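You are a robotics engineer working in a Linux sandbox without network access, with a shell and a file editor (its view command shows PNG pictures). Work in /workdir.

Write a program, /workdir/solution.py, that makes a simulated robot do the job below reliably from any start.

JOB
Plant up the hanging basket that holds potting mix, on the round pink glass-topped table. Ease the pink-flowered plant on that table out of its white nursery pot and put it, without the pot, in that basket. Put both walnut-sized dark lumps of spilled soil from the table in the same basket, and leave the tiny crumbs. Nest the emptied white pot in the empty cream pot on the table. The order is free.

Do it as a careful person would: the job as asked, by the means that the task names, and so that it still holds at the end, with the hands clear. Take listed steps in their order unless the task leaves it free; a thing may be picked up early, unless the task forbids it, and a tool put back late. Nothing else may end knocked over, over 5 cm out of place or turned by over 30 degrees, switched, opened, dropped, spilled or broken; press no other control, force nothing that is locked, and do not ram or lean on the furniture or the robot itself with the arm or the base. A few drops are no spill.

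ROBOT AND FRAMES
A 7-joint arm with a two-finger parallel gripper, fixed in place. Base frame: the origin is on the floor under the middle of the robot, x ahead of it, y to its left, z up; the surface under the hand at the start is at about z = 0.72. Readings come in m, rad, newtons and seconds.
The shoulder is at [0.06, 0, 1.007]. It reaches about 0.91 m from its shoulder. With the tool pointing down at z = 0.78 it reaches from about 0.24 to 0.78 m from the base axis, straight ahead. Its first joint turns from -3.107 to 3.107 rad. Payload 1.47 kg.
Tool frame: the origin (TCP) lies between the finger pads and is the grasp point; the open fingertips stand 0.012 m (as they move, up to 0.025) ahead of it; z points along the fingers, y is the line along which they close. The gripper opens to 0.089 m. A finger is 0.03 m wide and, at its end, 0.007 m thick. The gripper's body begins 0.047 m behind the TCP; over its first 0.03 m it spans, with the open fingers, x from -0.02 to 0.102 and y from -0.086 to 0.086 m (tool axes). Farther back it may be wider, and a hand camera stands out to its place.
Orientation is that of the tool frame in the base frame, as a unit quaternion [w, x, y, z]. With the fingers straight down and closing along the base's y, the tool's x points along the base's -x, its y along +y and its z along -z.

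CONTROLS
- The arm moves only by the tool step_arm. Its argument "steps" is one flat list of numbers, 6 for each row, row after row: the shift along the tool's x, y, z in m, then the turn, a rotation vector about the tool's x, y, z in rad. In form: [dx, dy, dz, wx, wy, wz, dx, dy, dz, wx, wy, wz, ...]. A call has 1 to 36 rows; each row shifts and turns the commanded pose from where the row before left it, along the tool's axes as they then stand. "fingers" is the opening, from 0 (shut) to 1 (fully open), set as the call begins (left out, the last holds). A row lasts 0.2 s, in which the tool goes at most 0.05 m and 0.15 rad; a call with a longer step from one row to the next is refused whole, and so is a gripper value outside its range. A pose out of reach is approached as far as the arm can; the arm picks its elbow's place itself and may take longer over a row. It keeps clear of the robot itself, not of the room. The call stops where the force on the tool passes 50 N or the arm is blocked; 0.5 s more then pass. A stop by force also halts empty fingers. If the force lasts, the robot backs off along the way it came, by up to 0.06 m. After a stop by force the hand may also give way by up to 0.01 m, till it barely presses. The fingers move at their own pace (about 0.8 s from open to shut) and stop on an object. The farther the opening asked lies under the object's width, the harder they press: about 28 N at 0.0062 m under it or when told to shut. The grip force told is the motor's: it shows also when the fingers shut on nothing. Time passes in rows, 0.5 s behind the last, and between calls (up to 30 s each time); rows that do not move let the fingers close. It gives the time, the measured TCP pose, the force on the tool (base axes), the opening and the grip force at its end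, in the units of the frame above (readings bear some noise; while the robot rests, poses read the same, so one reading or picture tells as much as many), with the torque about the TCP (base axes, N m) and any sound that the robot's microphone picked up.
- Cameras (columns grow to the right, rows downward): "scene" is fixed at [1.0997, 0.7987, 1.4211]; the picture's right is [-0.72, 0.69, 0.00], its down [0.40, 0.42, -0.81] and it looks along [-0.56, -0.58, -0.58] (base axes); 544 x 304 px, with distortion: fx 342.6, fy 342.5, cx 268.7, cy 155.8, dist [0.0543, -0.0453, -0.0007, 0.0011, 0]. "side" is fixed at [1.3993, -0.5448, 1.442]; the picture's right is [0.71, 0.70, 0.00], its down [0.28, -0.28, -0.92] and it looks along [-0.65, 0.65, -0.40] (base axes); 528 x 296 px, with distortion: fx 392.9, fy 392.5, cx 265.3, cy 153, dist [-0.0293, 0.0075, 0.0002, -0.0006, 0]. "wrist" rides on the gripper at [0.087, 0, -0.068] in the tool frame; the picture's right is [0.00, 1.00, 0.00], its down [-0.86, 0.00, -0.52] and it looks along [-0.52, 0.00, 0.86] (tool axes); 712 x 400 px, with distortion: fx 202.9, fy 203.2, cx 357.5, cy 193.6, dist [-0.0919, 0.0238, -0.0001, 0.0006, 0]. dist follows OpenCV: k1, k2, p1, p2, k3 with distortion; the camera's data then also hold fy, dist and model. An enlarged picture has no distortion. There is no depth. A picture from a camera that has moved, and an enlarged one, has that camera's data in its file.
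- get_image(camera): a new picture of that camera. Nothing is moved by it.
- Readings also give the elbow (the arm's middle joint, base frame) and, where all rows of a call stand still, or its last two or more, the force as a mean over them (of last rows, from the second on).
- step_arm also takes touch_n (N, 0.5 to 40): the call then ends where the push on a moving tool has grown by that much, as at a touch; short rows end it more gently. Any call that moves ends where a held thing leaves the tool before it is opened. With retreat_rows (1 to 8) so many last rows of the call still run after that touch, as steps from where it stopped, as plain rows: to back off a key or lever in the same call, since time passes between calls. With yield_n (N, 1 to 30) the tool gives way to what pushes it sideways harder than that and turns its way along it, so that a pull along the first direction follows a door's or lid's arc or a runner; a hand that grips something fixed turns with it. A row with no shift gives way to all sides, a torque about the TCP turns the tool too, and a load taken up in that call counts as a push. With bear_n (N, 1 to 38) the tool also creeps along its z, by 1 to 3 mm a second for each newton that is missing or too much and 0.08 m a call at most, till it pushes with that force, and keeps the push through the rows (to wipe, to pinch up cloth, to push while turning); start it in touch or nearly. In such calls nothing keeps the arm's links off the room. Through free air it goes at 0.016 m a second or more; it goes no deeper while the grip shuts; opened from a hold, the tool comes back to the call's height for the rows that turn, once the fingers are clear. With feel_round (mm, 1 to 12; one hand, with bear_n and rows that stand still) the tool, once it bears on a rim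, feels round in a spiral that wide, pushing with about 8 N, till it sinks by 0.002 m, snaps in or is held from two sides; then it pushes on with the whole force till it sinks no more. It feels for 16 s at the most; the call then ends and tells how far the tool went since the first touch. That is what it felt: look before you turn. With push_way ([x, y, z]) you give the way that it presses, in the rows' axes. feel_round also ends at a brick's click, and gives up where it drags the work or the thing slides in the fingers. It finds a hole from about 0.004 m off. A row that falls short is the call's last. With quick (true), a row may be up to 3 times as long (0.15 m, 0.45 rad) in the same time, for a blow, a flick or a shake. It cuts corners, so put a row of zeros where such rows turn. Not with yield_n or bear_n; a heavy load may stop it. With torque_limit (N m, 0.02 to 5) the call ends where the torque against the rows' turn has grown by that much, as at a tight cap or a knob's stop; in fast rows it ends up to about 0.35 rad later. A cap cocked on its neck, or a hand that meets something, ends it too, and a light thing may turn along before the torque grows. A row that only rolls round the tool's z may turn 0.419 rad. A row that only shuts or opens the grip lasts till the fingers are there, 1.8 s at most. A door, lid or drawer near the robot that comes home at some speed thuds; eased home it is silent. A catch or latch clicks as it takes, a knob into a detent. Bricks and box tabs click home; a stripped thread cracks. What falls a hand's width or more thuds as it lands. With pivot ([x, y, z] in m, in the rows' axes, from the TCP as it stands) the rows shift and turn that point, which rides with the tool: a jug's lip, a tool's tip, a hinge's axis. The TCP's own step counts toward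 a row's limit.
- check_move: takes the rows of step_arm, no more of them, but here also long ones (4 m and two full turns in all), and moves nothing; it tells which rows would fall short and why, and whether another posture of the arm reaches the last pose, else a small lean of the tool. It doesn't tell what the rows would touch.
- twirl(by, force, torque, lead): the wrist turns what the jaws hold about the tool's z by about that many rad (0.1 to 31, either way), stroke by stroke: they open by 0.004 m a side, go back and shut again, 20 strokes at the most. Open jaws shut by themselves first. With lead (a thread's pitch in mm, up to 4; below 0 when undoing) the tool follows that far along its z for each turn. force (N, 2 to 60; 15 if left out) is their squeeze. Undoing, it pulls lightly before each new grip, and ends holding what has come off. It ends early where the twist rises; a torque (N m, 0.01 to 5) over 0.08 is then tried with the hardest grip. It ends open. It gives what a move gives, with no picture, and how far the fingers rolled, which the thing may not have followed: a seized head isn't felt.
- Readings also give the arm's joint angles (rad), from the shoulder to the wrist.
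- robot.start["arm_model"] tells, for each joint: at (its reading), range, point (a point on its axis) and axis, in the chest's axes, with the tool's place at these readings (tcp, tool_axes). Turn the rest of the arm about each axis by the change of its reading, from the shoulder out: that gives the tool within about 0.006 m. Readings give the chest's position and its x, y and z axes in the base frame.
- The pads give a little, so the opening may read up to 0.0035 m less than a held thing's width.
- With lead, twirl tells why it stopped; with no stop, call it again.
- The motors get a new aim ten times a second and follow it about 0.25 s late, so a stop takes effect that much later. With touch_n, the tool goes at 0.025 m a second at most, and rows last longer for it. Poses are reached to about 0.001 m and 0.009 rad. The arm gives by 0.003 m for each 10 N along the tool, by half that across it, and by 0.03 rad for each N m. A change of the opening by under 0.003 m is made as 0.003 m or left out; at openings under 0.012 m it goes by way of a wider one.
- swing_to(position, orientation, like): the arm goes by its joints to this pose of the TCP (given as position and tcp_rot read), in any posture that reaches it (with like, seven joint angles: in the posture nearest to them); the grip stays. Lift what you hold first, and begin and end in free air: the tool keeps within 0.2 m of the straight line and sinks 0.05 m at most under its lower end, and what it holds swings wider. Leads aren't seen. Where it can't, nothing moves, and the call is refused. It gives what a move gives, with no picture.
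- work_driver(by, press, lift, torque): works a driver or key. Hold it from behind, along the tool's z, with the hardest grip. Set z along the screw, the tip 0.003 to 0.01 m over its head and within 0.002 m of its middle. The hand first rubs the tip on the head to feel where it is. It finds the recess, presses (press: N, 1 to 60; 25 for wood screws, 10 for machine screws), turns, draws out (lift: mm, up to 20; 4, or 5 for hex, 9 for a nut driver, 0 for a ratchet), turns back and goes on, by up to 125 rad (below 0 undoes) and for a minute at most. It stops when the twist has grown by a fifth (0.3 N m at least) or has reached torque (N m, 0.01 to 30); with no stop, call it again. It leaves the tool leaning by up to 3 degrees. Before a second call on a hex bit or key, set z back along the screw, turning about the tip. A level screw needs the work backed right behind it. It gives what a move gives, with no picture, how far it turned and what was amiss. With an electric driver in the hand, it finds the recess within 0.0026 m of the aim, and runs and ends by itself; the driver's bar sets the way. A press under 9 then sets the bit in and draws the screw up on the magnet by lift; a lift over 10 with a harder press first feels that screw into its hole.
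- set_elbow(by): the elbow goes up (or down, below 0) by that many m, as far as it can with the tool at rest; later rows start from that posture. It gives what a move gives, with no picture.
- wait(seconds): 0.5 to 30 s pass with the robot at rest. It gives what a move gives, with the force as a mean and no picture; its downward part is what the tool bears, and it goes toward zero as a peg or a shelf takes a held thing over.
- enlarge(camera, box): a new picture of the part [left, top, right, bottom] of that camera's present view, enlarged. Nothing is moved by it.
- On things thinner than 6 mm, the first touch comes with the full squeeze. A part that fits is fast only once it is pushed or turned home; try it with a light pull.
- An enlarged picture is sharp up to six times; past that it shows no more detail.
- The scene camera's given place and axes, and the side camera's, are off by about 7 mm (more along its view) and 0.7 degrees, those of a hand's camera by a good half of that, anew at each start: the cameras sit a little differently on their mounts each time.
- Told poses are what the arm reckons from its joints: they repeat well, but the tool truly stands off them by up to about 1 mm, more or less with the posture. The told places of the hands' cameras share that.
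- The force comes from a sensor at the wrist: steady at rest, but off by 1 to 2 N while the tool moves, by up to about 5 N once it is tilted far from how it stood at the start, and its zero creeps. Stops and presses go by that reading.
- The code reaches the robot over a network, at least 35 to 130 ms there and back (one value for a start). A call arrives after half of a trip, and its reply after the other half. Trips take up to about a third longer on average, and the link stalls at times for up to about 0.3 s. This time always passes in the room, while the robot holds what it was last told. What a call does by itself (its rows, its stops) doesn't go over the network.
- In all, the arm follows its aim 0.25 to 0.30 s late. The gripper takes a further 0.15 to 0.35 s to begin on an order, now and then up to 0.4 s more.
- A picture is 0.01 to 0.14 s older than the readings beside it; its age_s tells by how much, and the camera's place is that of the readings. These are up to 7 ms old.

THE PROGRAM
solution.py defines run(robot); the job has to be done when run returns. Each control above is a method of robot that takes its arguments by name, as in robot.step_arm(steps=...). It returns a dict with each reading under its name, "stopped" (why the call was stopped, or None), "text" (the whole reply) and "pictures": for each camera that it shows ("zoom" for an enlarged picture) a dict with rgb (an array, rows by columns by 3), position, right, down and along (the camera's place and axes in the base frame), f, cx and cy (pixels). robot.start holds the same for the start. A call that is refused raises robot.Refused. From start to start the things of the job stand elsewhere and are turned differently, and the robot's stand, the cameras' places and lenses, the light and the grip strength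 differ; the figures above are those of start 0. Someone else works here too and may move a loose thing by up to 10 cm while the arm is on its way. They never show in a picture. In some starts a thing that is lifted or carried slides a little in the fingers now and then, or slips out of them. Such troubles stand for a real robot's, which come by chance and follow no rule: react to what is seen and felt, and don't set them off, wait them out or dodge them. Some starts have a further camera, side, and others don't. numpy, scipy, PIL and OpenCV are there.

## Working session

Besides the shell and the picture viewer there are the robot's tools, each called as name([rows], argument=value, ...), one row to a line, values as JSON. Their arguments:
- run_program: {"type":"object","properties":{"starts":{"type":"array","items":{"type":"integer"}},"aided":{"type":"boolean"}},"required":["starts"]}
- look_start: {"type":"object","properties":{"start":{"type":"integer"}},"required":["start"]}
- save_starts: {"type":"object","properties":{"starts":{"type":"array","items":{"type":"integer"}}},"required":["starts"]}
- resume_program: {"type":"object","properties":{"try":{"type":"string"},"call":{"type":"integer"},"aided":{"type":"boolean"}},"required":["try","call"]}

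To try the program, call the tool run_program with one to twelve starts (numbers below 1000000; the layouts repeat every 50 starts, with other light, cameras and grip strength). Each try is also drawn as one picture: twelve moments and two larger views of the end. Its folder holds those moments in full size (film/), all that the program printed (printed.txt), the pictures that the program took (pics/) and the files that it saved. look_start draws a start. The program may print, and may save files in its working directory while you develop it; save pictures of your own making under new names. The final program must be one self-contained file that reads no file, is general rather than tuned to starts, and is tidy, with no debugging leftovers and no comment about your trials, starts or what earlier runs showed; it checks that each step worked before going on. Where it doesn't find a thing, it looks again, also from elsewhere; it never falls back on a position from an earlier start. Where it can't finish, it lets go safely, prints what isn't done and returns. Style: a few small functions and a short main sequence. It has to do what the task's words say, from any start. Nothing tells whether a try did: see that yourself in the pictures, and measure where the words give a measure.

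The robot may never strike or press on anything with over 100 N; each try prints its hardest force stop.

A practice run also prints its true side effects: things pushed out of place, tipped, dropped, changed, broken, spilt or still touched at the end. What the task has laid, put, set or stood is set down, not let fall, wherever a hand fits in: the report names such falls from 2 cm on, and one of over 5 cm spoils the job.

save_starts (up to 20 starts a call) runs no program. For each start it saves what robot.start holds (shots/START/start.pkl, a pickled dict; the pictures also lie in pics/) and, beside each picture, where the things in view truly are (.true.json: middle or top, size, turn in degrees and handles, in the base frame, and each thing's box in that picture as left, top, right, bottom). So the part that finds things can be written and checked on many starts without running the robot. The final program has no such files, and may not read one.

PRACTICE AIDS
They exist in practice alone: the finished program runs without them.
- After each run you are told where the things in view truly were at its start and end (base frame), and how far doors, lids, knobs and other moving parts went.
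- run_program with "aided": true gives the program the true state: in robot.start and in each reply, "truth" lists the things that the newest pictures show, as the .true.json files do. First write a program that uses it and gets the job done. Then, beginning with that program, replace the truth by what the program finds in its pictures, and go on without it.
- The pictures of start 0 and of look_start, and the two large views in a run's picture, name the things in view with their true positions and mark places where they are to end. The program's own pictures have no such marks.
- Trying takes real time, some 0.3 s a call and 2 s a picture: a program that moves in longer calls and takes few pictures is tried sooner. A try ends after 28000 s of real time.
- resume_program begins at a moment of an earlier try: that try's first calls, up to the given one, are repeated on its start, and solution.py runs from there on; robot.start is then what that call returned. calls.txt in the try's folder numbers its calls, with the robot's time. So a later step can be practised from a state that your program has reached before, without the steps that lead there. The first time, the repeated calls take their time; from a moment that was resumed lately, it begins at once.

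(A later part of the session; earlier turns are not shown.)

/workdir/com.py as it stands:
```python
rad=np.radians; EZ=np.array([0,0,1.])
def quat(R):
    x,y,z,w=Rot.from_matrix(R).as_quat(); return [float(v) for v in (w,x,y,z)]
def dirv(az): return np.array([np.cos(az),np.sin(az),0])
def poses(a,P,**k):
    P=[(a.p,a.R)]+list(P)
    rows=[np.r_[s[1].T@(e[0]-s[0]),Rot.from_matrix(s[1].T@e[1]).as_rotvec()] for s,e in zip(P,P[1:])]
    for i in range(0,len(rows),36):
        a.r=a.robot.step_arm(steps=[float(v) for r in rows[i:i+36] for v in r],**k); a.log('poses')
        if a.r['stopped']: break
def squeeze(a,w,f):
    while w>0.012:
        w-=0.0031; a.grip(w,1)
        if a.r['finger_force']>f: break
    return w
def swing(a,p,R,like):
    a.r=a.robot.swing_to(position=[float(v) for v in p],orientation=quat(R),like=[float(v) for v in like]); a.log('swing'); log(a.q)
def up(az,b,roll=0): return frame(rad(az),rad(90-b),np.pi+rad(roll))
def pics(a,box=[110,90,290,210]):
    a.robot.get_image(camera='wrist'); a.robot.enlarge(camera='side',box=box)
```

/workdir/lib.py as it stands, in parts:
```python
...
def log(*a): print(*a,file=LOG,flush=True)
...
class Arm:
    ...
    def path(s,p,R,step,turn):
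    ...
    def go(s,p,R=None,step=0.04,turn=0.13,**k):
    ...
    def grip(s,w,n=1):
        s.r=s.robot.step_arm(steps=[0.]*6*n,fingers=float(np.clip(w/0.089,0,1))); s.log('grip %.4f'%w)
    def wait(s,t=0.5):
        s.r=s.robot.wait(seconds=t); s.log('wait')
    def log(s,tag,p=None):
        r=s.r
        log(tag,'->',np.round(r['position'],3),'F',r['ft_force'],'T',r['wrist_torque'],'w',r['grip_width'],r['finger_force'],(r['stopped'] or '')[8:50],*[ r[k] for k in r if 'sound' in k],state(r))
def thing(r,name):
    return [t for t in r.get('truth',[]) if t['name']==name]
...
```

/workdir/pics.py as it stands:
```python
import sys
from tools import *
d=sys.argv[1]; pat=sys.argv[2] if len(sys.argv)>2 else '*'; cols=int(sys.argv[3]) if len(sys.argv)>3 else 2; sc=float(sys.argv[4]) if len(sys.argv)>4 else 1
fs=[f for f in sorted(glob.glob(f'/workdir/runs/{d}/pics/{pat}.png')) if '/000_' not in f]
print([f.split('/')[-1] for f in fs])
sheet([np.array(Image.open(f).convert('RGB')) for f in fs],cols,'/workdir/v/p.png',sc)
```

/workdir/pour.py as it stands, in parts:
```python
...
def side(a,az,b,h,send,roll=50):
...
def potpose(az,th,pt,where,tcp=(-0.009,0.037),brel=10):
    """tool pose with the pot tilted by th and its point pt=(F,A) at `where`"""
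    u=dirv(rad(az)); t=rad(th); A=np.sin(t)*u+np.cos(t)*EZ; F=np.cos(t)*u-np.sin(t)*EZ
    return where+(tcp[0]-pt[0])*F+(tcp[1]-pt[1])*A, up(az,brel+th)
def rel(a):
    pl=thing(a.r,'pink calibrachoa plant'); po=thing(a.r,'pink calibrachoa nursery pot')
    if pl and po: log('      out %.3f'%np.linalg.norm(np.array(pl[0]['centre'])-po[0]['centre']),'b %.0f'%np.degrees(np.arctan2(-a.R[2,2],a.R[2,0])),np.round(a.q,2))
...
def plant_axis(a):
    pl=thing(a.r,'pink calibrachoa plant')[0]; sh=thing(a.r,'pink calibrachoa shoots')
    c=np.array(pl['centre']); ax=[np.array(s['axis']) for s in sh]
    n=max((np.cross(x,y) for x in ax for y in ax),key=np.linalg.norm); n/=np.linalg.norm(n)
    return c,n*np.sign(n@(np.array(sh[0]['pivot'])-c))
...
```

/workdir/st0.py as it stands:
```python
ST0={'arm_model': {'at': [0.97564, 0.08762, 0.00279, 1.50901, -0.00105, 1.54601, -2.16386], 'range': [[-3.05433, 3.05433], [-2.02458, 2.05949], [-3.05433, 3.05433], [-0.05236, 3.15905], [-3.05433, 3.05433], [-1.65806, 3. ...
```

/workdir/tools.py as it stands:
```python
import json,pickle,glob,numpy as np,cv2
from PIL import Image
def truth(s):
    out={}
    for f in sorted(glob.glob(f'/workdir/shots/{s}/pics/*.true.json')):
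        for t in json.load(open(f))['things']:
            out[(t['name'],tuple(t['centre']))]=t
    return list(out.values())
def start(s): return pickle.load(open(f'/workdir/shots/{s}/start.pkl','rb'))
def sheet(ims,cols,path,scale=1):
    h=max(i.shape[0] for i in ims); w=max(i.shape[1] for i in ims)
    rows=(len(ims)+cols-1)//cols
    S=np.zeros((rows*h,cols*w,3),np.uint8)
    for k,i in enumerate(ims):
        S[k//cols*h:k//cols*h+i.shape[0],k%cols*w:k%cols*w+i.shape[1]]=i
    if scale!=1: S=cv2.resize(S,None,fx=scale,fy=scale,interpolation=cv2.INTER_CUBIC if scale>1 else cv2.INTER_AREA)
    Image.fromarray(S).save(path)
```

View /workdir/v/p.png

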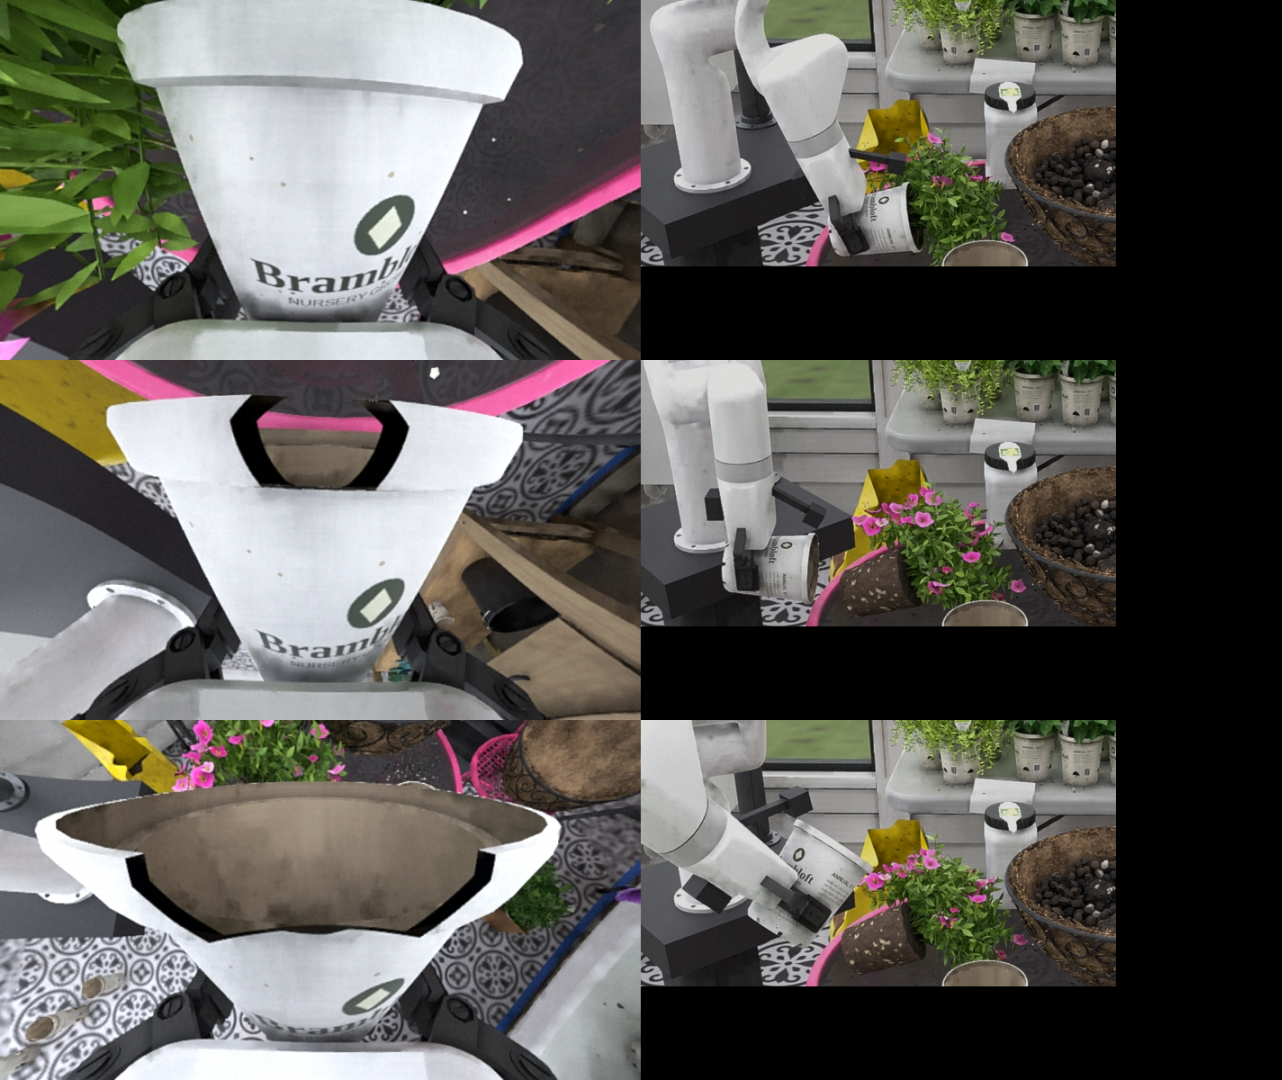

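```bash
cd /workdir
cat > e30.py <<'E'
def run(robot):
    a=Arm(robot); az0=130; az=90
    P,u,R=side(a,az0,12,0.038,0.015)
    a.grip(0.079); a.go(a.p+[0,0,0.012],step=0.01)
    E=P+[0.017,-0.118,0]
    k=dict(tcp=(-0.016,0.038),brel=12); e=(0.0375,0)
    a.go(*potpose(az,5,e,E+[0,0,0.010],**k),step=0.012,turn=0.06); rel(a); pics(a,[100,100,280,220]); a.wait()
    a.go(*potpose(az,12,e,E+[0,0,0.001],**k),step=0.004,turn=0.04); rel(a)
    for t0,t1 in ((12,27),(27,42),(42,57),(57,67),(67,73)):
        poses(a,[potpose(az,t,e,E,**k) for t in np.linspace(t0,t1,6)[1:]]); rel(a)
    a.grip(0.089); a.wait(1); rel(a); pics(a,[100,100,280,220]); a.wait()
    log(thing(a.r,'pink calibrachoa nursery pot'),plant_axis(a),thing(a.r,'pink calibrachoa shoots'))
E
cat lib.py st0.py trial2.py com.py pour.py e30.py > solution.py
```

```text
(no output)
```

resume_program(try="runs/030_start0", call=57, aided=true)

```text
start 0: the program ran to its end; ended at 166 s after 25 calls; force stops 0; side effects: soil crumb tipped; pink main pot tipped; soil crumb was pushed out of place; picture: runs/042_start0/film.png
truly, at the start (base frame, m): pink calibrachoa plant middle [0.413, 0.158, 0.776], turned -45.0 degrees; planted hanging basket middle [0.679, 0.379, 0.798], turned -35.0 degrees; soil clod middle [0.441, -0.01, 0.736], turned 29.0 degrees; soil clod middle [0.57, 0.038, 0.732], turned -29.0 degrees; pink calibrachoa nursery pot middle [0.413, 0.158, 0.781], turned -165.0 degrees; spare nursery pot middle [0.707, 0.057, 0.781], turned -45.0 degrees; plant label middle [0.417, 0.374, 0.89], turned 51.0 degrees; plant food jar lid middle [0.395, 0.393, 0.88], turned -39.0 degrees; pink calibrachoa shoots middle [0.412, 0.221, 0.901], turned to 0.2 degrees (shut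 0.0, open -50.0); plant food jar middle [0.395, 0.393, 0.803], turned -39.0 degrees; pink calibrachoa shoots middle [0.343, 0.167, 0.874], turned to 0.2 degrees (shut 0.0, open -50.0); pink calibrachoa shoots middle [0.473, 0.154, 0.904], turned to 0.1 degrees (shut 0.0, open -50.0); pink calibrachoa shoots middle [0.419, 0.096, 0.896], turned to 0.1 degrees (shut 0.0, open -50.0); basket hanger hook middle [0.481, 0.474, 0.723], turned 15.0 degrees
truly, at the end (base frame, m): pink calibrachoa plant middle [0.446, 0.139, 0.772], turned -9.0 degrees; planted hanging basket middle [0.679, 0.379, 0.798], turned -35.0 degrees; soil clod middle [0.596, 0.397, 0.803], turned 40.0 degrees; soil clod middle [0.715, 0.29, 0.826], turned -21.0 degrees; pink calibrachoa nursery pot middle [0.446, 0.141, 0.773], turned -173.0 degrees; spare nursery pot middle [0.708, 0.057, 0.781], turned -46.0 degrees; soil crumb middle [0.323, 0.187, 0.724], turned -66.0 degrees; pink calibrachoa shoots middle [0.369, 0.228, 0.802], turned to -1.5 degrees (shut 0.0, open -50.0); pink calibrachoa shoots middle [0.452, 0.238, 0.863], turned to -1.7 degrees (shut 0.0, open -50.0); soil crumb middle [0.312, 0.226, 0.724], turned 93.0 degrees; pink calibrachoa shoots middle [0.495, 0.267, 0.806], turned to -1.1 degrees (shut 0.0, open -50.0); pink calibrachoa shoots middle [0.43, 0.281, 0.788], turned to -24.6 degrees (shut 0.0, open -50.0); plant food jar middle [0.395, 0.393, 0.803], turned -39.0 degrees; plant label middle [0.417, 0.374, 0.89], turned 51.0 degrees; plant food jar lid middle [0.395, 0.393, 0.88], turned -39.0 degrees; basket hanger hook middle [0.481, 0.474, 0.723], turned 15.0 degrees
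truly, parts that move: pink calibrachoa shoots turns from 0 (shut) to -50 (open) degrees: 0.2 at the start, 0.2 to 0.2 on the way, 0.2 at the end; pink calibrachoa shoots turns from 0 (shut) to -50 (open) degrees: 0.2 at the start, 0.2 to 0.2 on the way, 0.2 at the end; pink calibrachoa shoots turns from 0 (shut) to -50 (open) degrees: 0.1 at the start, 0.1 to 0.1 on the way, 0.1 at the end; pink calibrachoa shoots turns from 0 (shut) to -50 (open) degrees: 0.1 at the start, 0.1 to 0.1 on the way, 0.1 at the end; pink calibrachoa shoots turns from 0 (shut) to -50 (open) degrees: -9.1 at the start, -9.1 to -9.1 on the way, -9.1 at the end; pink calibrachoa shoots turns from 0 (shut) to -50 (open) degrees: 0.2 at the start, 0.2 to 0.2 on the way, 0.2 at the end; pink calibrachoa shoots turns from 0 (shut) to -50 (open) degrees: 0.1 at the start, 0.1 to 0.1 on the way, 0.1 at the end; pink calibrachoa shoots turns from 0 (shut) to -50 (open) degrees: 0.2 at the start, 0.2 to 0.2 on the way, 0.2 at the end
```

```bash
cd /workdir; tail -n +13 runs/042_start0/log.txt | cut -c1-1800; python pics.py 042_start0 '*' 2 0.8
```

```text
[-9.100e-02  9.060e-01  2.000e-03  1.749e+00  7.680e-01  1.709e+00
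 -2.805e+00]
grip 0.0790 -> [0.423 0.146 0.758] F [1.3, 1.6, 1.2] T [-0.06, 0.04, 0.26] w 0.086 27.2  | pl [0.41, 0.162, 0.778] y-46 t3 pot [0.411, 0.161, 0.782] t2 sh -0.2 0.2 0.3 -9.9
go -> [0.423 0.146 0.77 ] F [1.3, 2.1, -2.6] T [-0.24, -0.11, 0.27] w 0.086 26.6  | pl [0.41, 0.162, 0.789] y-46 t3 pot [0.411, 0.161, 0.793] t2 sh -0.2 0.2 0.3 -9.9
go -> [ 0.43  -0.01   0.773] F [1.2, 3.0, -1.0] T [-0.03, 0.1, 0.14] w 0.0828 11.7  | pl [0.43, 0.022, 0.781] y-85 t8 pot [0.43, 0.02, 0.785] t7 sh -0.6 1.4 1.4 -10.6
      out 0.004 b 17 [-0.35  0.67 -0.23  2.11  1.03  1.59 -2.9 ]
wait -> [ 0.43  -0.01   0.773] F [1.4, 2.6, -1.0] T [-0.03, 0.09, 0.14] w 0.0824 11.1  | pl [0.43, 0.022, 0.781] y-85 t8 pot [0.43, 0.02, 0.785] t7 sh -0.7 1.4 1.4 -10.6
go -> [ 0.431 -0.006  0.772] F [1.4, -0.7, 8.2] T [0.36, 0.06, 0.15] w 0.0835 16.7  | pl [0.433, 0.027, 0.781] y-84 t9 pot [0.432, 0.027, 0.785] t7 sh -7.9 1.3 1.4 -17.1
      out 0.004 b 23 [-0.3   0.6  -0.25  2.17  1.03  1.48 -2.87]
poses -> [0.429 0.011 0.774] F [1.1, 2.1, -0.4] T [-0.17, 0.1, 0.1] w 0.0877 0.1 in row 5: the held thing left the tool; th | pl [0.427, 0.064, 0.786] y-73 t23 pot [0.427, 0.064, 0.791] t23 sh -0.0 1.3 1.3 -3.2
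      out 0.005 b 39 [-0.13  0.37 -0.26  2.35  1.    1.17 -2.73]
poses -> [0.43  0.026 0.784] F [0.7, 1.6, -0.2] T [-0.17, 0.09, 0.05] w 0.0792 0.0  | pl [0.45, 0.12, 0.772] y-13 t72 pot [0.45, 0.124, 0.775] t72 sh -1.2 -23.8 -0.6 -1.8
      out 0.005 b 54 [ 0.02  0.18 -0.24  2.48  0.91  0.89 -2.52]
poses -> [0.43  0.042 0.785] F [0.6, 0.1, -0.1] T [-0.06, 0.08, 0.0] w 0.0792 0.0  | pl [0.449, 0.123, 0.772] y-12 t73 pot [0.449, 0.126, 0.774] t73 sh -1.3 -24.4 -0.9 -1.8
      out 0.004 b 69 [ 0.16  0.08 -0.18  2.57  0.69  0.61 -2.18]
poses -> [0.43  0.054 0.784] F [0.4, -1.0, -0.5] T [-0.02, 0.06, -0.05] w 0.0792 0.0  | pl [0.447, 0.132, 0.772] y-10 t73 pot [0.447, 0.136, 0.773] t75 sh -1.9 -25.3 -1.5 -1.6
      out 0.004 b 79 [ 0.24  0.06 -0.15  2.6   0.42  0.51 -1.85]
poses -> [0.43  0.061 0.782] F [0.1, -0.3, 0.1] T [0.04, 0.0, -0.01] w 0.0792 0.1  | pl [0.446, 0.138, 0.772] y-8 t73 pot [0.446, 0.142, 0.773] t75 sh -1.9 -25.6 -1.7 -1.5
      out 0.004 b 85 [ 0.29  0.06 -0.15  2.6   0.21  0.48 -1.62]
grip 0.0890 -> [0.43  0.061 0.783] F [0.3, -0.1, 0.2] T [0.01, 0.03, 0.0] w 0.0887 0.0  | pl [0.446, 0.139, 0.772] y-8 t73 pot [0.446, 0.142, 0.773] t75 sh -1.6 -25.3 -1.7 -1.6
wait -> [0.43  0.061 0.783] F [0.3, -0.1, 0.2] T [0.01, 0.03, 0.0] w 0.0887 0.0  | pl [0.446, 0.139, 0.772] y-8 t73 pot [0.446, 0.142, 0.773] t75 sh -1.3 -24.9 -1.6 -1.6
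      out 0.003 b 85 [ 0.29  0.06 -0.15  2.6   0.21  0.48 -1.62]
wait -> [0.43  0.061 0.783] F [0.3, -0.1, 0.2] T [0.01, 0.04, 0.0] w 0.0887 0.1  | pl [0.446, 0.139, 0.772] y-9 t73 pot [0.446, 0.141, 0.773] t75 sh -1.2 -24.6 -1.5 -1.7
[{'name': 'pink calibrachoa nursery pot', 'centre': [0.446, 0.141, 0.773], 'size': [0.107, 0.107, 0.122], 'yaw': -173.0, 'tilt': 75, 'foot_top_z': [0.696, 0.849]}] (array([0.446, 0.139, 0.772]), array([-0.06824261,  0.9537932 ,  0.29261149])) [{'name': 'pink calibrachoa shoots', 'centre': [0.369, 0.228, 0.802], 'moves': 'turns', 'axis': [0.16, -0.28, 0.95], 'pivot': [0.432, 0.188, 0.789], 'now': -1.5, 'shut_open': [0.0, -50.0]}, {'name': 'pink calibrachoa shoots', 'centre': [0.452, 0.238, 0.863], 'moves': 'turns', 'axis': [0.98, 0.11, -0.13], 'pivot': [0.444, 0.186, 0.797], 'now': -1.7, 'shut_open': [0.0, -50.0]}, {'name': 'pink calibrachoa shoots', 'centre': [0.495, 0.267, 0.806], 'moves': 'turns', 'axis': [-0.16, 0.28, -0.95], 'pivot': [0.452, 0.19, 0.786], 'now': -1.2, 'shut_open': [0.0, -50.0]}, {'name': 'pink calibrachoa shoots', 'centre': [0.43, 0.281, 0.788], 'moves': 'turns', 'axis': [-0.98, -0.11, 0.13], 'pivot': [0.44, 0.192, 0.778], 'now': -24.6, 'shut_open': [0.0, -50.0]}]
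['094_wrist.png', '095_zoom.png', '106_wrist.png', '107_zoom.png']
```

View /workdir/v/p.png

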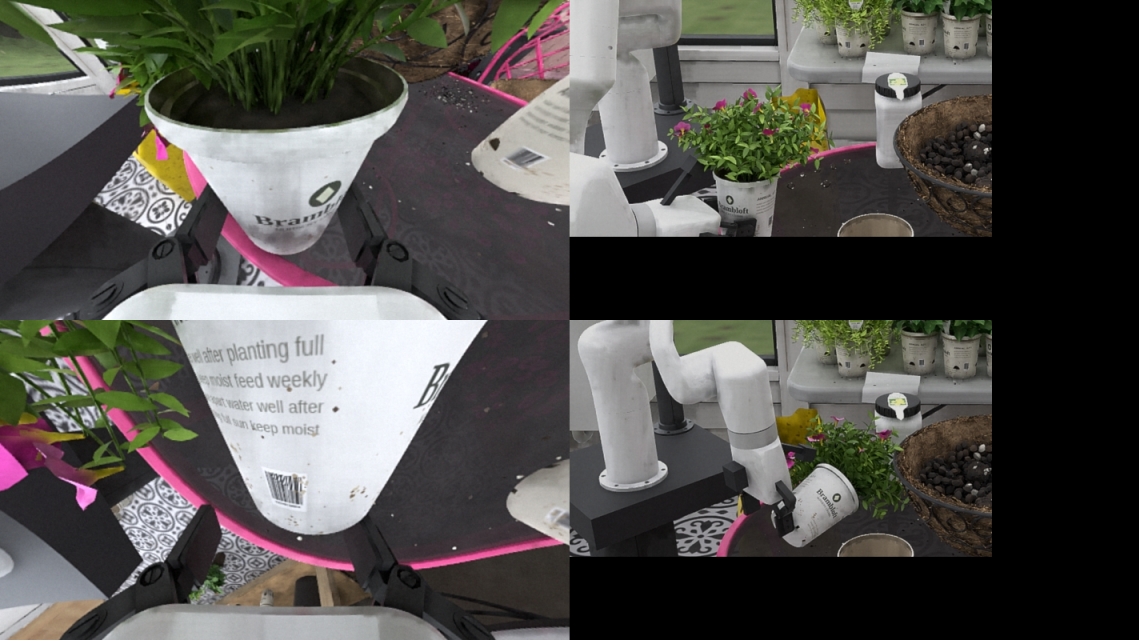

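```bash
cd /workdir
python - <<'E'
from tools import *
for s in range(50):
    T=truth(s); P=[t for t in T if t['name']=='pink calibrachoa plant'][0]['centre']
    c=[(round(t['centre'][0]-P[0],3),round(t['centre'][1]-P[1],3)) for t in T if 'crumb' in t['name']]
    if c: print(s,c,[t['size'] for t in T if 'crumb' in t['name']][0])
E
cat > e31.py <<'E'
def run(robot):
    a=Arm(robot); az0=130; az=90
    P,u,R=side(a,az0,12,0.038,0.03)
    for s in (0.02,0.015,0.01,0.005,0,-0.005,-0.01):
        a.go(P+[0,0,0.038]-s*u,R,step=0.002)
    pics(a,[100,100,280,220]); a.wait()
    a.grip(0.078); a.go(a.p+[0,0,0.025],step=0.01); a.wait(5); pics(a,[100,100,280,220]); a.wait()
E
cat lib.py st0.py trial2.py com.py pour.py e31.py > solution.py
```

```text
Traceback (most recent call last):
  File "<stdin>", line 3, in <module>
IndexError: list index out of range
```

resume_program(try="runs/030_start0", call=57, aided=true)

```text
start 0: the program ran to its end; ended at 162 s after 23 calls; force stops 0; side effects: pink main shoots2 is still touched; pink main pot is still touched; picture: runs/043_start0/film.png
truly, at the start (base frame, m): pink calibrachoa plant middle [0.413, 0.158, 0.776], turned -45.0 degrees; planted hanging basket middle [0.679, 0.379, 0.798], turned -35.0 degrees; soil clod middle [0.441, -0.01, 0.736], turned 29.0 degrees; soil clod middle [0.57, 0.038, 0.732], turned -29.0 degrees; pink calibrachoa nursery pot middle [0.413, 0.158, 0.781], turned -165.0 degrees; spare nursery pot middle [0.707, 0.057, 0.781], turned -45.0 degrees; plant label middle [0.417, 0.374, 0.89], turned 51.0 degrees; plant food jar lid middle [0.395, 0.393, 0.88], turned -39.0 degrees; pink calibrachoa shoots middle [0.412, 0.221, 0.901], turned to 0.2 degrees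 (shut 0.0, open -50.0); plant food jar middle [0.395, 0.393, 0.803], turned -39.0 degrees; pink calibrachoa shoots middle [0.343, 0.167, 0.874], turned to 0.2 degrees (shut 0.0, open -50.0); pink calibrachoa shoots middle [0.473, 0.154, 0.904], turned to 0.1 degrees (shut 0.0, open -50.0); pink calibrachoa shoots middle [0.419, 0.096, 0.896], turned to 0.1 degrees (shut 0.0, open -50.0); basket hanger hook middle [0.481, 0.474, 0.723], turned 15.0 degrees
truly, at the end (base frame, m): pink calibrachoa plant middle [0.4, 0.173, 0.804], turned -43.0 degrees; planted hanging basket middle [0.679, 0.379, 0.798], turned -35.0 degrees; soil clod middle [0.596, 0.397, 0.804], turned 40.0 degrees; soil clod middle [0.715, 0.29, 0.826], turned -22.0 degrees; pink calibrachoa nursery pot middle [0.401, 0.172, 0.809], turned -163.0 degrees; spare nursery pot middle [0.708, 0.057, 0.781], turned -46.0 degrees; pink calibrachoa shoots middle [0.322, 0.184, 0.895], turned to 0.3 degrees (shut 0.0, open -50.0); pink calibrachoa shoots middle [0.397, 0.131, 0.934], turned to -9.6 degrees (shut 0.0, open -50.0); pink calibrachoa shoots middle [0.449, 0.179, 0.936], turned to -0.2 degrees (shut 0.0, open -50.0); pink calibrachoa shoots middle [0.386, 0.243, 0.925], turned to 0.3 degrees (shut 0.0, open -50.0); soil crumb middle [0.339, 0.305, 0.724], turned -45.0 degrees; plant food jar middle [0.395, 0.393, 0.803], turned -39.0 degrees; plant label middle [0.417, 0.374, 0.89], turned 51.0 degrees; plant food jar lid middle [0.395, 0.393, 0.88], turned -39.0 degrees; basket hanger cord middle [0.498, 0.392, 0.723]; basket hanger hook middle [0.481, 0.474, 0.723], turned 15.0 degrees
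truly, parts that move: pink calibrachoa shoots turns from 0 (shut) to -50 (open) degrees: 0.2 at the start, 0.2 to 0.2 on the way, 0.2 at the end; pink calibrachoa shoots turns from 0 (shut) to -50 (open) degrees: 0.2 at the start, 0.2 to 0.2 on the way, 0.2 at the end; pink calibrachoa shoots turns from 0 (shut) to -50 (open) degrees: 0.1 at the start, 0.1 to 0.1 on the way, 0.1 at the end; pink calibrachoa shoots turns from 0 (shut) to -50 (open) degrees: 0.1 at the start, 0.1 to 0.1 on the way, 0.1 at the end; pink calibrachoa shoots turns from 0 (shut) to -50 (open) degrees: -9.1 at the start, -9.1 to -9.1 on the way, -9.1 at the end; pink calibrachoa shoots turns from 0 (shut) to -50 (open) degrees: 0.2 at the start, 0.2 to 0.2 on the way, 0.2 at the end; pink calibrachoa shoots turns from 0 (shut) to -50 (open) degrees: 0.1 at the start, 0.1 to 0.1 on the way, 0.1 at the end; pink calibrachoa shoots turns from 0 (shut) to -50 (open) degrees: 0.2 at the start, 0.2 to 0.2 on the way, 0.2 at the end
```

```bash
cd /workdir; tail -n +9 runs/043_start0/log.txt | cut -c1-1800; python pics.py 043_start0 '*' 2 0.8
```

```text
[-0.145  1.014 -0.037  1.527  0.73   1.84  -2.77 ]
grip 0.0890 -> [0.461 0.1   0.758] F [1.1, 2.1, 1.1] T [-0.19, -0.08, 0.28] w 0.0887 0.0  | pl [0.413, 0.158, 0.776] y-45 t0 pot [0.413, 0.158, 0.781] t0 sh 0.1 0.2 0.2 0.1
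go -> [0.432 0.136 0.758] F [1.5, 1.7, 0.7] T [-0.11, 0.0, 0.27] w 0.0887 0.2  | pl [0.412, 0.159, 0.777] y-45 t1 pot [0.413, 0.158, 0.781] t0 sh 0.1 0.2 0.2 -9.1
[-0.101  0.932 -0.01   1.7    0.761  1.744 -2.796]
go -> [0.426 0.142 0.758] F [1.4, 1.6, 0.8] T [-0.15, -0.02, 0.26] w 0.0887 0.1  | pl [0.412, 0.159, 0.778] y-45 t2 pot [0.413, 0.158, 0.781] t1 sh 0.1 0.2 0.2 -9.9
go -> [0.422 0.147 0.759] F [1.1, 1.1, 0.7] T [-0.12, -0.04, 0.24] w 0.0887 0.0  | pl [0.41, 0.162, 0.778] y-45 t4 pot [0.411, 0.161, 0.782] t2 sh 0.1 0.2 0.2 -9.6
go -> [0.42  0.15  0.757] F [1.4, 1.6, 0.4] T [-0.1, 0.0, 0.28] w 0.0887 0.1  | pl [0.41, 0.163, 0.778] y-46 t4 pot [0.411, 0.162, 0.782] t2 sh 0.1 0.2 0.3 -9.5
go -> [0.416 0.154 0.758] F [1.7, 1.6, 0.7] T [-0.1, -0.01, 0.2] w 0.0887 0.1  | pl [0.408, 0.165, 0.779] y-44 t5 pot [0.409, 0.164, 0.783] t4 sh -0.0 0.2 0.3 -9.2
go -> [0.413 0.158 0.758] F [1.3, 1.5, 0.9] T [-0.13, -0.04, 0.21] w 0.0887 0.1  | pl [0.407, 0.166, 0.779] y-43 t5 pot [0.408, 0.165, 0.784] t4 sh -0.0 0.2 0.3 -9.0
go -> [0.41  0.162 0.759] F [1.6, 1.6, 0.8] T [-0.13, -0.02, 0.25] w 0.0887 0.0  | pl [0.405, 0.168, 0.78] y-43 t6 pot [0.406, 0.167, 0.784] t5 sh -0.1 0.2 0.3 -8.6
go -> [0.406 0.166 0.758] F [1.5, 1.7, 0.8] T [-0.14, -0.02, 0.26] w 0.0887 0.0  | pl [0.401, 0.172, 0.78] y-43 t6 pot [0.402, 0.171, 0.784] t5 sh -0.1 0.2 0.3 -9.0
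wait -> [0.406 0.166 0.758] F [1.1, 2.0, 0.3] T [-0.15, -0.03, 0.26] w 0.0887 0.0  | pl [0.401, 0.172, 0.78] y-43 t6 pot [0.402, 0.171, 0.784] t5 sh -0.1 0.2 0.3 -9.1
grip 0.0780 -> [0.407 0.166 0.758] F [0.9, 1.7, 1.0] T [-0.14, 0.04, 0.29] w 0.0864 27.7  | pl [0.4, 0.173, 0.779] y-43 t5 pot [0.402, 0.172, 0.784] t4 sh -0.2 0.2 0.3 -9.5
go -> [0.406 0.166 0.783] F [1.3, 1.7, -2.3] T [-0.23, -0.12, 0.26] w 0.0864 27.0  | pl [0.4, 0.173, 0.804] y-43 t6 pot [0.401, 0.172, 0.808] t5 sh -0.2 0.2 0.3 -9.5
wait -> [0.406 0.166 0.783] F [1.2, 1.8, -2.5] T [-0.22, -0.12, 0.25] w 0.0864 26.5  | pl [0.4, 0.173, 0.804] y-43 t6 pot [0.401, 0.172, 0.809] t5 sh -0.2 0.3 0.3 -9.5
wait -> [0.406 0.166 0.783] F [1.2, 1.9, -2.6] T [-0.21, -0.1, 0.27] w 0.0864 27.1  | pl [0.4, 0.173, 0.804] y-43 t6 pot [0.401, 0.172, 0.809] t5 sh -0.2 0.3 0.3 -9.6
['097_wrist.png', '098_zoom.png', '104_wrist.png', '105_zoom.png']
```

View /workdir/v/p.png

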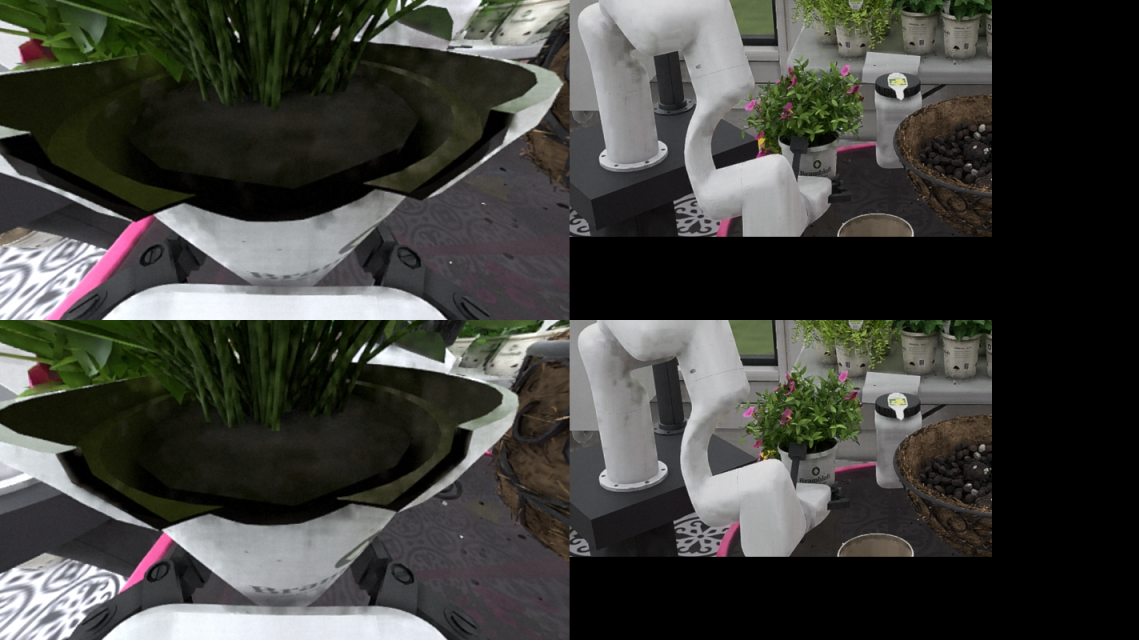

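```bash
cd /workdir
cat lay.py; python - <<'E'
from tools import *
import collections
names=collections.Counter()
for s in range(50):
    T=truth(s); names.update(set(t['name'] for t in T))
    P=[t for t in T if 'nursery pot' in t['name'] and 'spare' not in t['name']]
    if not P: print(s,'none'); continue
    P=P[0]['centre']
    c=[(round(t['centre'][0]-P[0],3),round(t['centre'][1]-P[1],3)) for t in T if 'crumb' in t['name']]
    if c: print(s,c,[t['size'] for t in T if 'crumb' in t['name']][0])
print(names)
E
tail -3 runs/043_start0/calls.txt | cut -c1-200
```

```text
from tools import *
import sys
for s in range(50):
    T=truth(s); g=lambda n:[t for t in T if t['name']==n]
    P=np.array(g('pink calibrachoa nursery pot')[0]['centre'][:2]) if g('pink calibrachoa nursery pot') else np.array(g('pink calibrachoa plant')[0]['centre'][:2])
    f=lambda n:' '.join('(%4d %4d)'%tuple((np.array(t['centre'][:2])-P)*1000) for t in g(n))
    pl=g('pink calibrachoa plant')
    st=start(s)
    print(s,np.round(P,3),'y',pl[0]['yaw'] if pl else '?','B',f('planted hanging basket'),'C',f('spare nursery pot'),'J',f('plant food jar'),'cl',f('soil clod'),'S' if 'side' in st['pictures'] else '', '%.2f'%st['chest position'][2])
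14 [(-0.074, 0.147)] [0.014, 0.013, 0.009]
20 [(-0.074, 0.147)] [0.014, 0.013, 0.009]
23 [(-0.073, 0.01)] [0.016, 0.013, 0.009]
25 [(-0.074, 0.147)] [0.014, 0.013, 0.009]
41 [(-0.074, 0.147)] [0.014, 0.013, 0.009]
49 [(-0.074, 0.147)] [0.014, 0.013, 0.009]
Counter({'spare nursery pot': 50, 'pink calibrachoa nursery pot': 50, 'soil clod': 50, 'pink calibrachoa shoots': 50, 'planted hanging basket': 50, 'pink calibrachoa plant': 44, 'plant label': 37, 'plant food jar lid': 36, 'plant food jar': 28, 'basket hanger cord': 11, 'soil crumb': 6, 'basket hanger hook': 5})
78 161.2 s get_image
79 161.3 s enlarge
80 162.4 s wait
```

```bash
cd /workdir; cat > e32.py <<'E'
def run(robot):
    a=Arm(robot); az=65; P=np.array([0.413,0.158,0.72])
    E=P+[0.007,-0.138,0]; u=dirv(rad(az))
    k=dict(tcp=(-0.006,0.036),brel=7.5); e=(0.0375,0)
    a.go(*potpose(92,10,e,E+[0,0,0.022],**k),step=0.02,turn=0.08); rel(a)
    for t0,t1 in ((10,35),(35,58)):
        poses(a,[potpose(92+(az-92)*(t-10)/48,t,e,E+[0,0,0.022],**k) for t in np.linspace(t0,t1,7)[1:]]); rel(a)
    for x,z,th in ((0.116,0.04,80),(0.11,0.05,95),(0.09,0.05,96),(0.07,0.05,96),(0.04,0.042,96),(0.03,0.02,96),(0.022,0.004,96),(0,0.003,97),(-0.025,0.003,97),(-0.04,0.03,95)):
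        a.go(*potpose(az,th,(0.0535,0.122),E+x*u+[0,0,z],**k),step=0.005,turn=0.04); rel(a)
    pics(a,[100,100,280,220]); a.wait()
    log(plant_axis(a),[(s['centre'],s['now']) for s in thing(a.r,'pink calibrachoa shoots')])
E
cat lib.py st0.py trial2.py com.py pour.py e32.py > solution.py
```

```text
(no output)
```

resume_program(try="runs/043_start0", call=80, aided=true)

```text
start 0: the program ran to its end; ended at 190 s after 16 calls; force stops 0; side effects: pink main pot tipped; pink main pot is still touched; picture: runs/044_start0/film.png
truly, at the start (base frame, m): pink calibrachoa plant middle [0.413, 0.158, 0.776], turned -45.0 degrees; planted hanging basket middle [0.679, 0.379, 0.798], turned -35.0 degrees; soil clod middle [0.441, -0.01, 0.736], turned 29.0 degrees; soil clod middle [0.57, 0.038, 0.732], turned -29.0 degrees; pink calibrachoa nursery pot middle [0.413, 0.158, 0.781], turned -165.0 degrees; spare nursery pot middle [0.707, 0.057, 0.781], turned -45.0 degrees; plant label middle [0.417, 0.374, 0.89], turned 51.0 degrees; plant food jar lid middle [0.395, 0.393, 0.88], turned -39.0 degrees; pink calibrachoa shoots middle [0.412, 0.221, 0.901], turned to 0.2 degrees (shut 0.0, open -50.0); plant food jar middle [0.395, 0.393, 0.803], turned -39.0 degrees; pink calibrachoa shoots middle [0.343, 0.167, 0.874], turned to 0.2 degrees (shut 0.0, open -50.0); pink calibrachoa shoots middle [0.473, 0.154, 0.904], turned to 0.1 degrees (shut 0.0, open -50.0); pink calibrachoa shoots middle [0.419, 0.096, 0.896], turned to 0.1 degrees (shut 0.0, open -50.0); basket hanger hook middle [0.481, 0.474, 0.723], turned 15.0 degrees
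truly, at the end (base frame, m): pink calibrachoa plant middle [0.442, 0.058, 0.77], turned -38.0 degrees; planted hanging basket middle [0.679, 0.379, 0.798], turned -35.0 degrees; soil clod middle [0.596, 0.397, 0.803], turned 40.0 degrees; soil clod middle [0.715, 0.29, 0.826], turned -22.0 degrees; pink calibrachoa nursery pot middle [0.375, -0.077, 0.803], turned 155.0 degrees; spare nursery pot middle [0.708, 0.057, 0.781], turned -46.0 degrees; pink calibrachoa shoots middle [0.438, 0.156, 0.841], turned to -1.0 degrees (shut 0.0, open -50.0); pink calibrachoa shoots middle [0.532, 0.112, 0.855], turned to -1.4 degrees (shut 0.0, open -50.0); pink calibrachoa shoots middle [0.554, 0.143, 0.792], turned to -6.6 degrees (shut 0.0, open -50.0); pink calibrachoa shoots middle [0.493, 0.189, 0.781], turned to -7.5 degrees (shut 0.0, open -50.0)
truly, parts that move: pink calibrachoa shoots turns from 0 (shut) to -50 (open) degrees: 0.2 at the start, 0.2 to 0.2 on the way, 0.2 at the end; pink calibrachoa shoots turns from 0 (shut) to -50 (open) degrees: 0.2 at the start, 0.2 to 0.2 on the way, 0.2 at the end; pink calibrachoa shoots turns from 0 (shut) to -50 (open) degrees: 0.1 at the start, 0.1 to 0.1 on the way, 0.1 at the end; pink calibrachoa shoots turns from 0 (shut) to -50 (open) degrees: 0.1 at the start, 0.1 to 0.1 on the way, 0.1 at the end; pink calibrachoa shoots turns from 0 (shut) to -50 (open) degrees: -9.1 at the start, -9.1 to -9.1 on the way, -9.1 at the end; pink calibrachoa shoots turns from 0 (shut) to -50 (open) degrees: 0.2 at the start, 0.2 to 0.2 on the way, 0.2 at the end; pink calibrachoa shoots turns from 0 (shut) to -50 (open) degrees: 0.1 at the start, 0.1 to 0.1 on the way, 0.1 at the end; pink calibrachoa shoots turns from 0 (shut)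 to -50 (open) degrees: 0.2 at the start, 0.2 to 0.2 on the way, 0.2 at the end
```

```bash
cd /workdir; cat runs/044_start0/log.txt | cut -c1-400; python pics.py 044_start0 '*' 2 0.8
```

```text
go -> [ 0.421 -0.016  0.786] F [1.4, 2.7, -4.0] T [-0.16, 0.07, 0.17] w 0.0887 28.0  | pl [0.421, -0.005, 0.792] y-70 t39 pot [0.421, -0.004, 0.797] t39 sh -0.3 1.7 1.0 -0.7
      out 0.005 b 18 [-0.36  0.63 -0.24  2.12  0.97  1.61 -2.88]
poses -> [0.417 0.005 0.797] F [1.2, 1.7, -3.7] T [-0.16, 0.14, 0.07] w 0.0887 27.9  | pl [0.42, 0.018, 0.797] y-71 t64 pot [0.42, 0.021, 0.802] t64 sh -0.3 0.3 -5.9 -0.7
      out 0.006 b 43 [-0.13  0.16 -0.26  2.54  1.08  1.02 -2.63]
poses -> [0.424 0.027 0.798] F [0.7, 0.4, -2.5] T [0.01, 0.03, -0.04] w 0.0896 28.2  | pl [0.43, 0.039, 0.796] y-48 t74 pot [0.431, 0.042, 0.797] t76 sh - -18.7 - -0.3
      out 0.003 b 65 [ 0.06 -0.04 -0.1   2.69  0.94  0.5  -2.01]
go -> [0.428 0.039 0.803] F [0.3, 0.3, -2.4] T [0.09, 0.0, -0.01] w 0.088 25.4  | pl [0.434, 0.05, 0.795] y-26 t90 pot [0.435, 0.052, 0.795] t91 sh -36.7 - -8.7 -
      out 0.002 b 88 [ 0.06 -0.02  0.04  2.62  0.08  0.52 -1.11]
go -> [0.433 0.047 0.837] F [0.3, -1.2, -1.7] T [0.21, -0.02, -0.05] w 0.0844 22.5  | pl [0.449, 0.079, 0.818] y-26 t96 pot [0.438, 0.058, 0.824] t102 sh -19.5 -0.6 -2.2 -1.3
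      out 0.024 b 103 [ 0.1   0.    0.11  2.43 -0.24  0.86 -0.75]
go -> [0.425 0.03  0.838] F [-0.1, -1.0, -1.3] T [0.14, 0.02, -0.03] w 0.0828 15.4  | pl [0.452, 0.08, 0.814] y-31 t92 pot [0.43, 0.041, 0.825] t102 sh -12.8 -0.4 -2.1 -1.3
      out 0.046 b 103 [ 0.09 -0.04  0.09  2.48 -0.24  0.85 -0.79]
go -> [0.415 0.012 0.838] F [0.1, -0.6, -1.4] T [0.07, 0.03, -0.02] w 0.0828 14.3  | pl [0.451, 0.079, 0.81] y-33 t89 pot [0.42, 0.023, 0.825] t103 sh -1.0 -10.3 -0.2 -2.0
      out 0.066 b 104 [ 0.07 -0.07  0.07  2.51 -0.27  0.85 -0.81]
go -> [ 0.403 -0.016  0.83 ] F [0.0, -0.9, -2.1] T [0.07, 0.06, -0.01] w 0.0828 15.2  | pl [0.448, 0.07, 0.799] y-34 t83 pot [0.408, -0.005, 0.816] t102 sh -3.4 -8.9 -0.3 -1.9
      out 0.087 b 104 [ 0.03 -0.1   0.03  2.58 -0.29  0.79 -0.86]
go -> [ 0.399 -0.024  0.808] F [-0.2, -1.1, -2.1] T [0.03, 0.04, -0.01] w 0.0828 15.0  | pl [0.443, 0.06, 0.782] y-36 t74 pot [0.404, -0.013, 0.795] t103 sh -4.7 -8.3 -0.3 -1.8
      out 0.084 b 103 [ 0.01 -0.05  0.01  2.61 -0.31  0.72 -0.86]
go -> [ 0.396 -0.033  0.795] F [-1.8, -2.8, 5.8] T [0.35, 0.05, 0.07] w 0.0828 15.5  | pl [0.442, 0.057, 0.773] y-37 t69 pot [0.401, -0.021, 0.782] t100 sh -5.2 -7.2 -0.3 -1.7
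      out 0.089 b 103 [-0.   -0.02 -0.    2.62 -0.33  0.66 -0.87]
go -> [ 0.386 -0.05   0.79 ] F [0.2, -0.8, 1.7] T [0.19, -0.06, -0.02] w 0.0828 15.1  | pl [0.442, 0.058, 0.77] y-38 t68 pot [0.392, -0.038, 0.776] t95 sh -6.6 -7.5 -1.0 -1.4
      out 0.108 b 105 [-0.02 -0.03 -0.02  2.66 -0.4   0.65 -0.84]
go -> [ 0.376 -0.073  0.792] F [0.2, -0.8, 0.7] T [0.18, -0.02, -0.02] w 0.0828 15.0  | pl [0.442, 0.058, 0.77] y-38 t68 pot [0.382, -0.061, 0.778] t93 sh -6.6 -7.5 -1.0 -1.4
      out 0.134 b 105 [-0.06 -0.06 -0.06  2.68 -0.42  0.64 -0.9 ]
go -> [ 0.369 -0.089  0.816] F [0.1, -0.8, 0.2] T [0.13, 0.01, -0.02] w 0.0824 15.4  | pl [0.442, 0.058, 0.77] y-38 t68 pot [0.375, -0.077, 0.803] t92 sh -6.6 -7.5 -1.0 -1.4
      out 0.154 b 103 [-0.08 -0.17 -0.1   2.71 -0.37  0.69 -1.02]
wait -> [ 0.369 -0.089  0.816] F [0.1, -0.7, 0.2] T [0.12, 0.0, -0.02] w 0.0824 14.7  | pl [0.442, 0.058, 0.77] y-38 t68 pot [0.375, -0.077, 0.803] t92 sh -6.6 -7.5 -1.0 -1.4
(array([0.442, 0.058, 0.77 ]), array([0.53764687, 0.75503623, 0.37530806])) [([0.438, 0.156, 0.841], -1.0), ([0.532, 0.112, 0.855], -1.4), ([0.554, 0.143, 0.792], -6.6), ([0.493, 0.189, 0.781], -7.5)]
['124_wrist.png', '125_zoom.png']
```

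View /workdir/v/p.png

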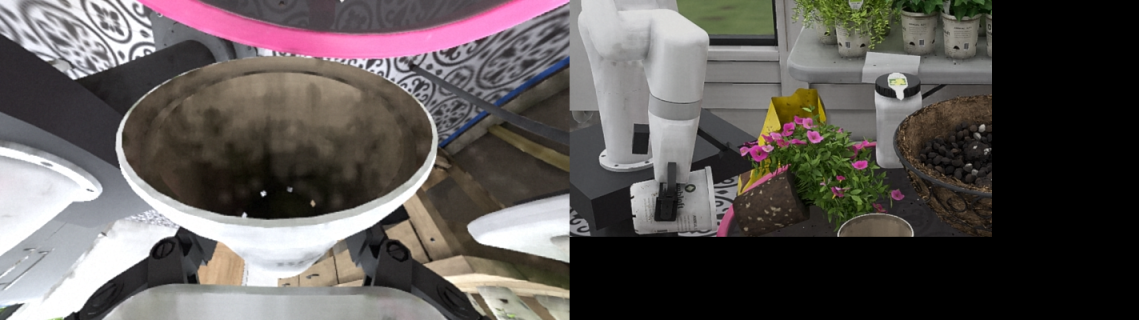

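```bash
cd /workdir; cat > e33.py <<'E'
def inhand(a):
    po=thing(a.r,'pink calibrachoa nursery pot')[0]
    log('      inhand',np.round(a.R.T@(np.array(po['centre'])-a.p)*1000),'t',a.r['time_s'],a.r.get('text','')[-150:].replace('\n',' ') if 0 else '')
def run(robot):
    a=Arm(robot); P=np.array([0.413,0.158,0.72])
    E=P+[0.007,-0.138,0]
    k=dict(tcp=(-0.006,0.036),brel=7.5); e=(0.0375,0)
    p1,R1=potpose(92,10,e,E+[0,0,0.022],**k)
    Q=a.path(p1,R1,0.01,0.04)
    for q in Q[1:]:
        poses(a,[q]); inhand(a)
E
cat lib.py st0.py trial2.py com.py pour.py e33.py > solution.py
```

```text
(no output)
```

resume_program(try="runs/043_start0", call=80, aided=true)

```text
start 0: the program ran to its end; ended at 180 s after 19 calls; force stops 0; side effects: pink main pot tipped; pink main pot is still touched; picture: runs/045_start0/film.png
truly, at the start (base frame, m): pink calibrachoa plant middle [0.413, 0.158, 0.776], turned -45.0 degrees; planted hanging basket middle [0.679, 0.379, 0.798], turned -35.0 degrees; soil clod middle [0.441, -0.01, 0.736], turned 29.0 degrees; soil clod middle [0.57, 0.038, 0.732], turned -29.0 degrees; pink calibrachoa nursery pot middle [0.413, 0.158, 0.781], turned -165.0 degrees; spare nursery pot middle [0.707, 0.057, 0.781], turned -45.0 degrees; plant label middle [0.417, 0.374, 0.89], turned 51.0 degrees; plant food jar lid middle [0.395, 0.393, 0.88], turned -39.0 degrees; pink calibrachoa shoots middle [0.412, 0.221, 0.901], turned to 0.2 degrees (shut 0.0, open -50.0); plant food jar middle [0.395, 0.393, 0.803], turned -39.0 degrees; pink calibrachoa shoots middle [0.343, 0.167, 0.874], turned to 0.2 degrees (shut 0.0, open -50.0); pink calibrachoa shoots middle [0.473, 0.154, 0.904], turned to 0.1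 degrees (shut 0.0, open -50.0); pink calibrachoa shoots middle [0.419, 0.096, 0.896], turned to 0.1 degrees (shut 0.0, open -50.0); basket hanger hook middle [0.481, 0.474, 0.723], turned 15.0 degrees
truly, at the end (base frame, m): pink calibrachoa plant middle [0.421, -0.004, 0.788], turned -68.0 degrees; planted hanging basket middle [0.679, 0.379, 0.798], turned -35.0 degrees; soil clod middle [0.596, 0.397, 0.804], turned 40.0 degrees; soil clod middle [0.715, 0.29, 0.826], turned -22.0 degrees; pink calibrachoa nursery pot middle [0.422, -0.003, 0.794], turned 170.0 degrees; spare nursery pot middle [0.708, 0.057, 0.781], turned -46.0 degrees; pink calibrachoa shoots middle [0.362, 0.092, 0.83], turned to 1.2 degrees (shut 0.0, open -50.0); pink calibrachoa shoots middle [0.395, 0.037, 0.914], turned to -1.2 degrees (shut 0.0, open -50.0); pink calibrachoa shoots middle [0.469, 0.061, 0.905], turned to -0.6 degrees (shut 0.0, open -50.0); pink calibrachoa shoots middle [0.45, 0.123, 0.84], turned to 2.0 degrees (shut 0.0, open -50.0); plant label middle [0.417, 0.374, 0.89], turned 51.0 degrees; plant food jar middle [0.395, 0.393, 0.803], turned -39.0 degrees; plant food jar lid middle [0.395, 0.393, 0.88], turned -39.0 degrees
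truly, parts that move: pink calibrachoa shoots turns from 0 (shut) to -50 (open) degrees: 0.2 at the start, 0.2 to 0.2 on the way, 0.2 at the end; pink calibrachoa shoots turns from 0 (shut) to -50 (open) degrees: 0.2 at the start, 0.2 to 0.2 on the way, 0.2 at the end; pink calibrachoa shoots turns from 0 (shut) to -50 (open) degrees: 0.1 at the start, 0.1 to 0.1 on the way, 0.1 at the end; pink calibrachoa shoots turns from 0 (shut) to -50 (open) degrees: 0.1 at the start, 0.1 to 0.1 on the way, 0.1 at the end; pink calibrachoa shoots turns from 0 (shut) to -50 (open) degrees: 0.3 at the start, 0.3 to 0.3 on the way, 0.3 at the end; pink calibrachoa shoots turns from 0 (shut) to -50 (open) degrees: -9.6 at the start, -9.6 to -9.6 on the way, -9.6 at the end; pink calibrachoa shoots turns from 0 (shut) to -50 (open) degrees: -0.2 at the start, -0.2 to -0.2 on the way, -0.2 at the end; pink calibrachoa shoots turns from 0 (shut) to -50 (open) degrees: 0.3 at the start, 0.3 to 0.3 on the way, 0.3 at the end
```

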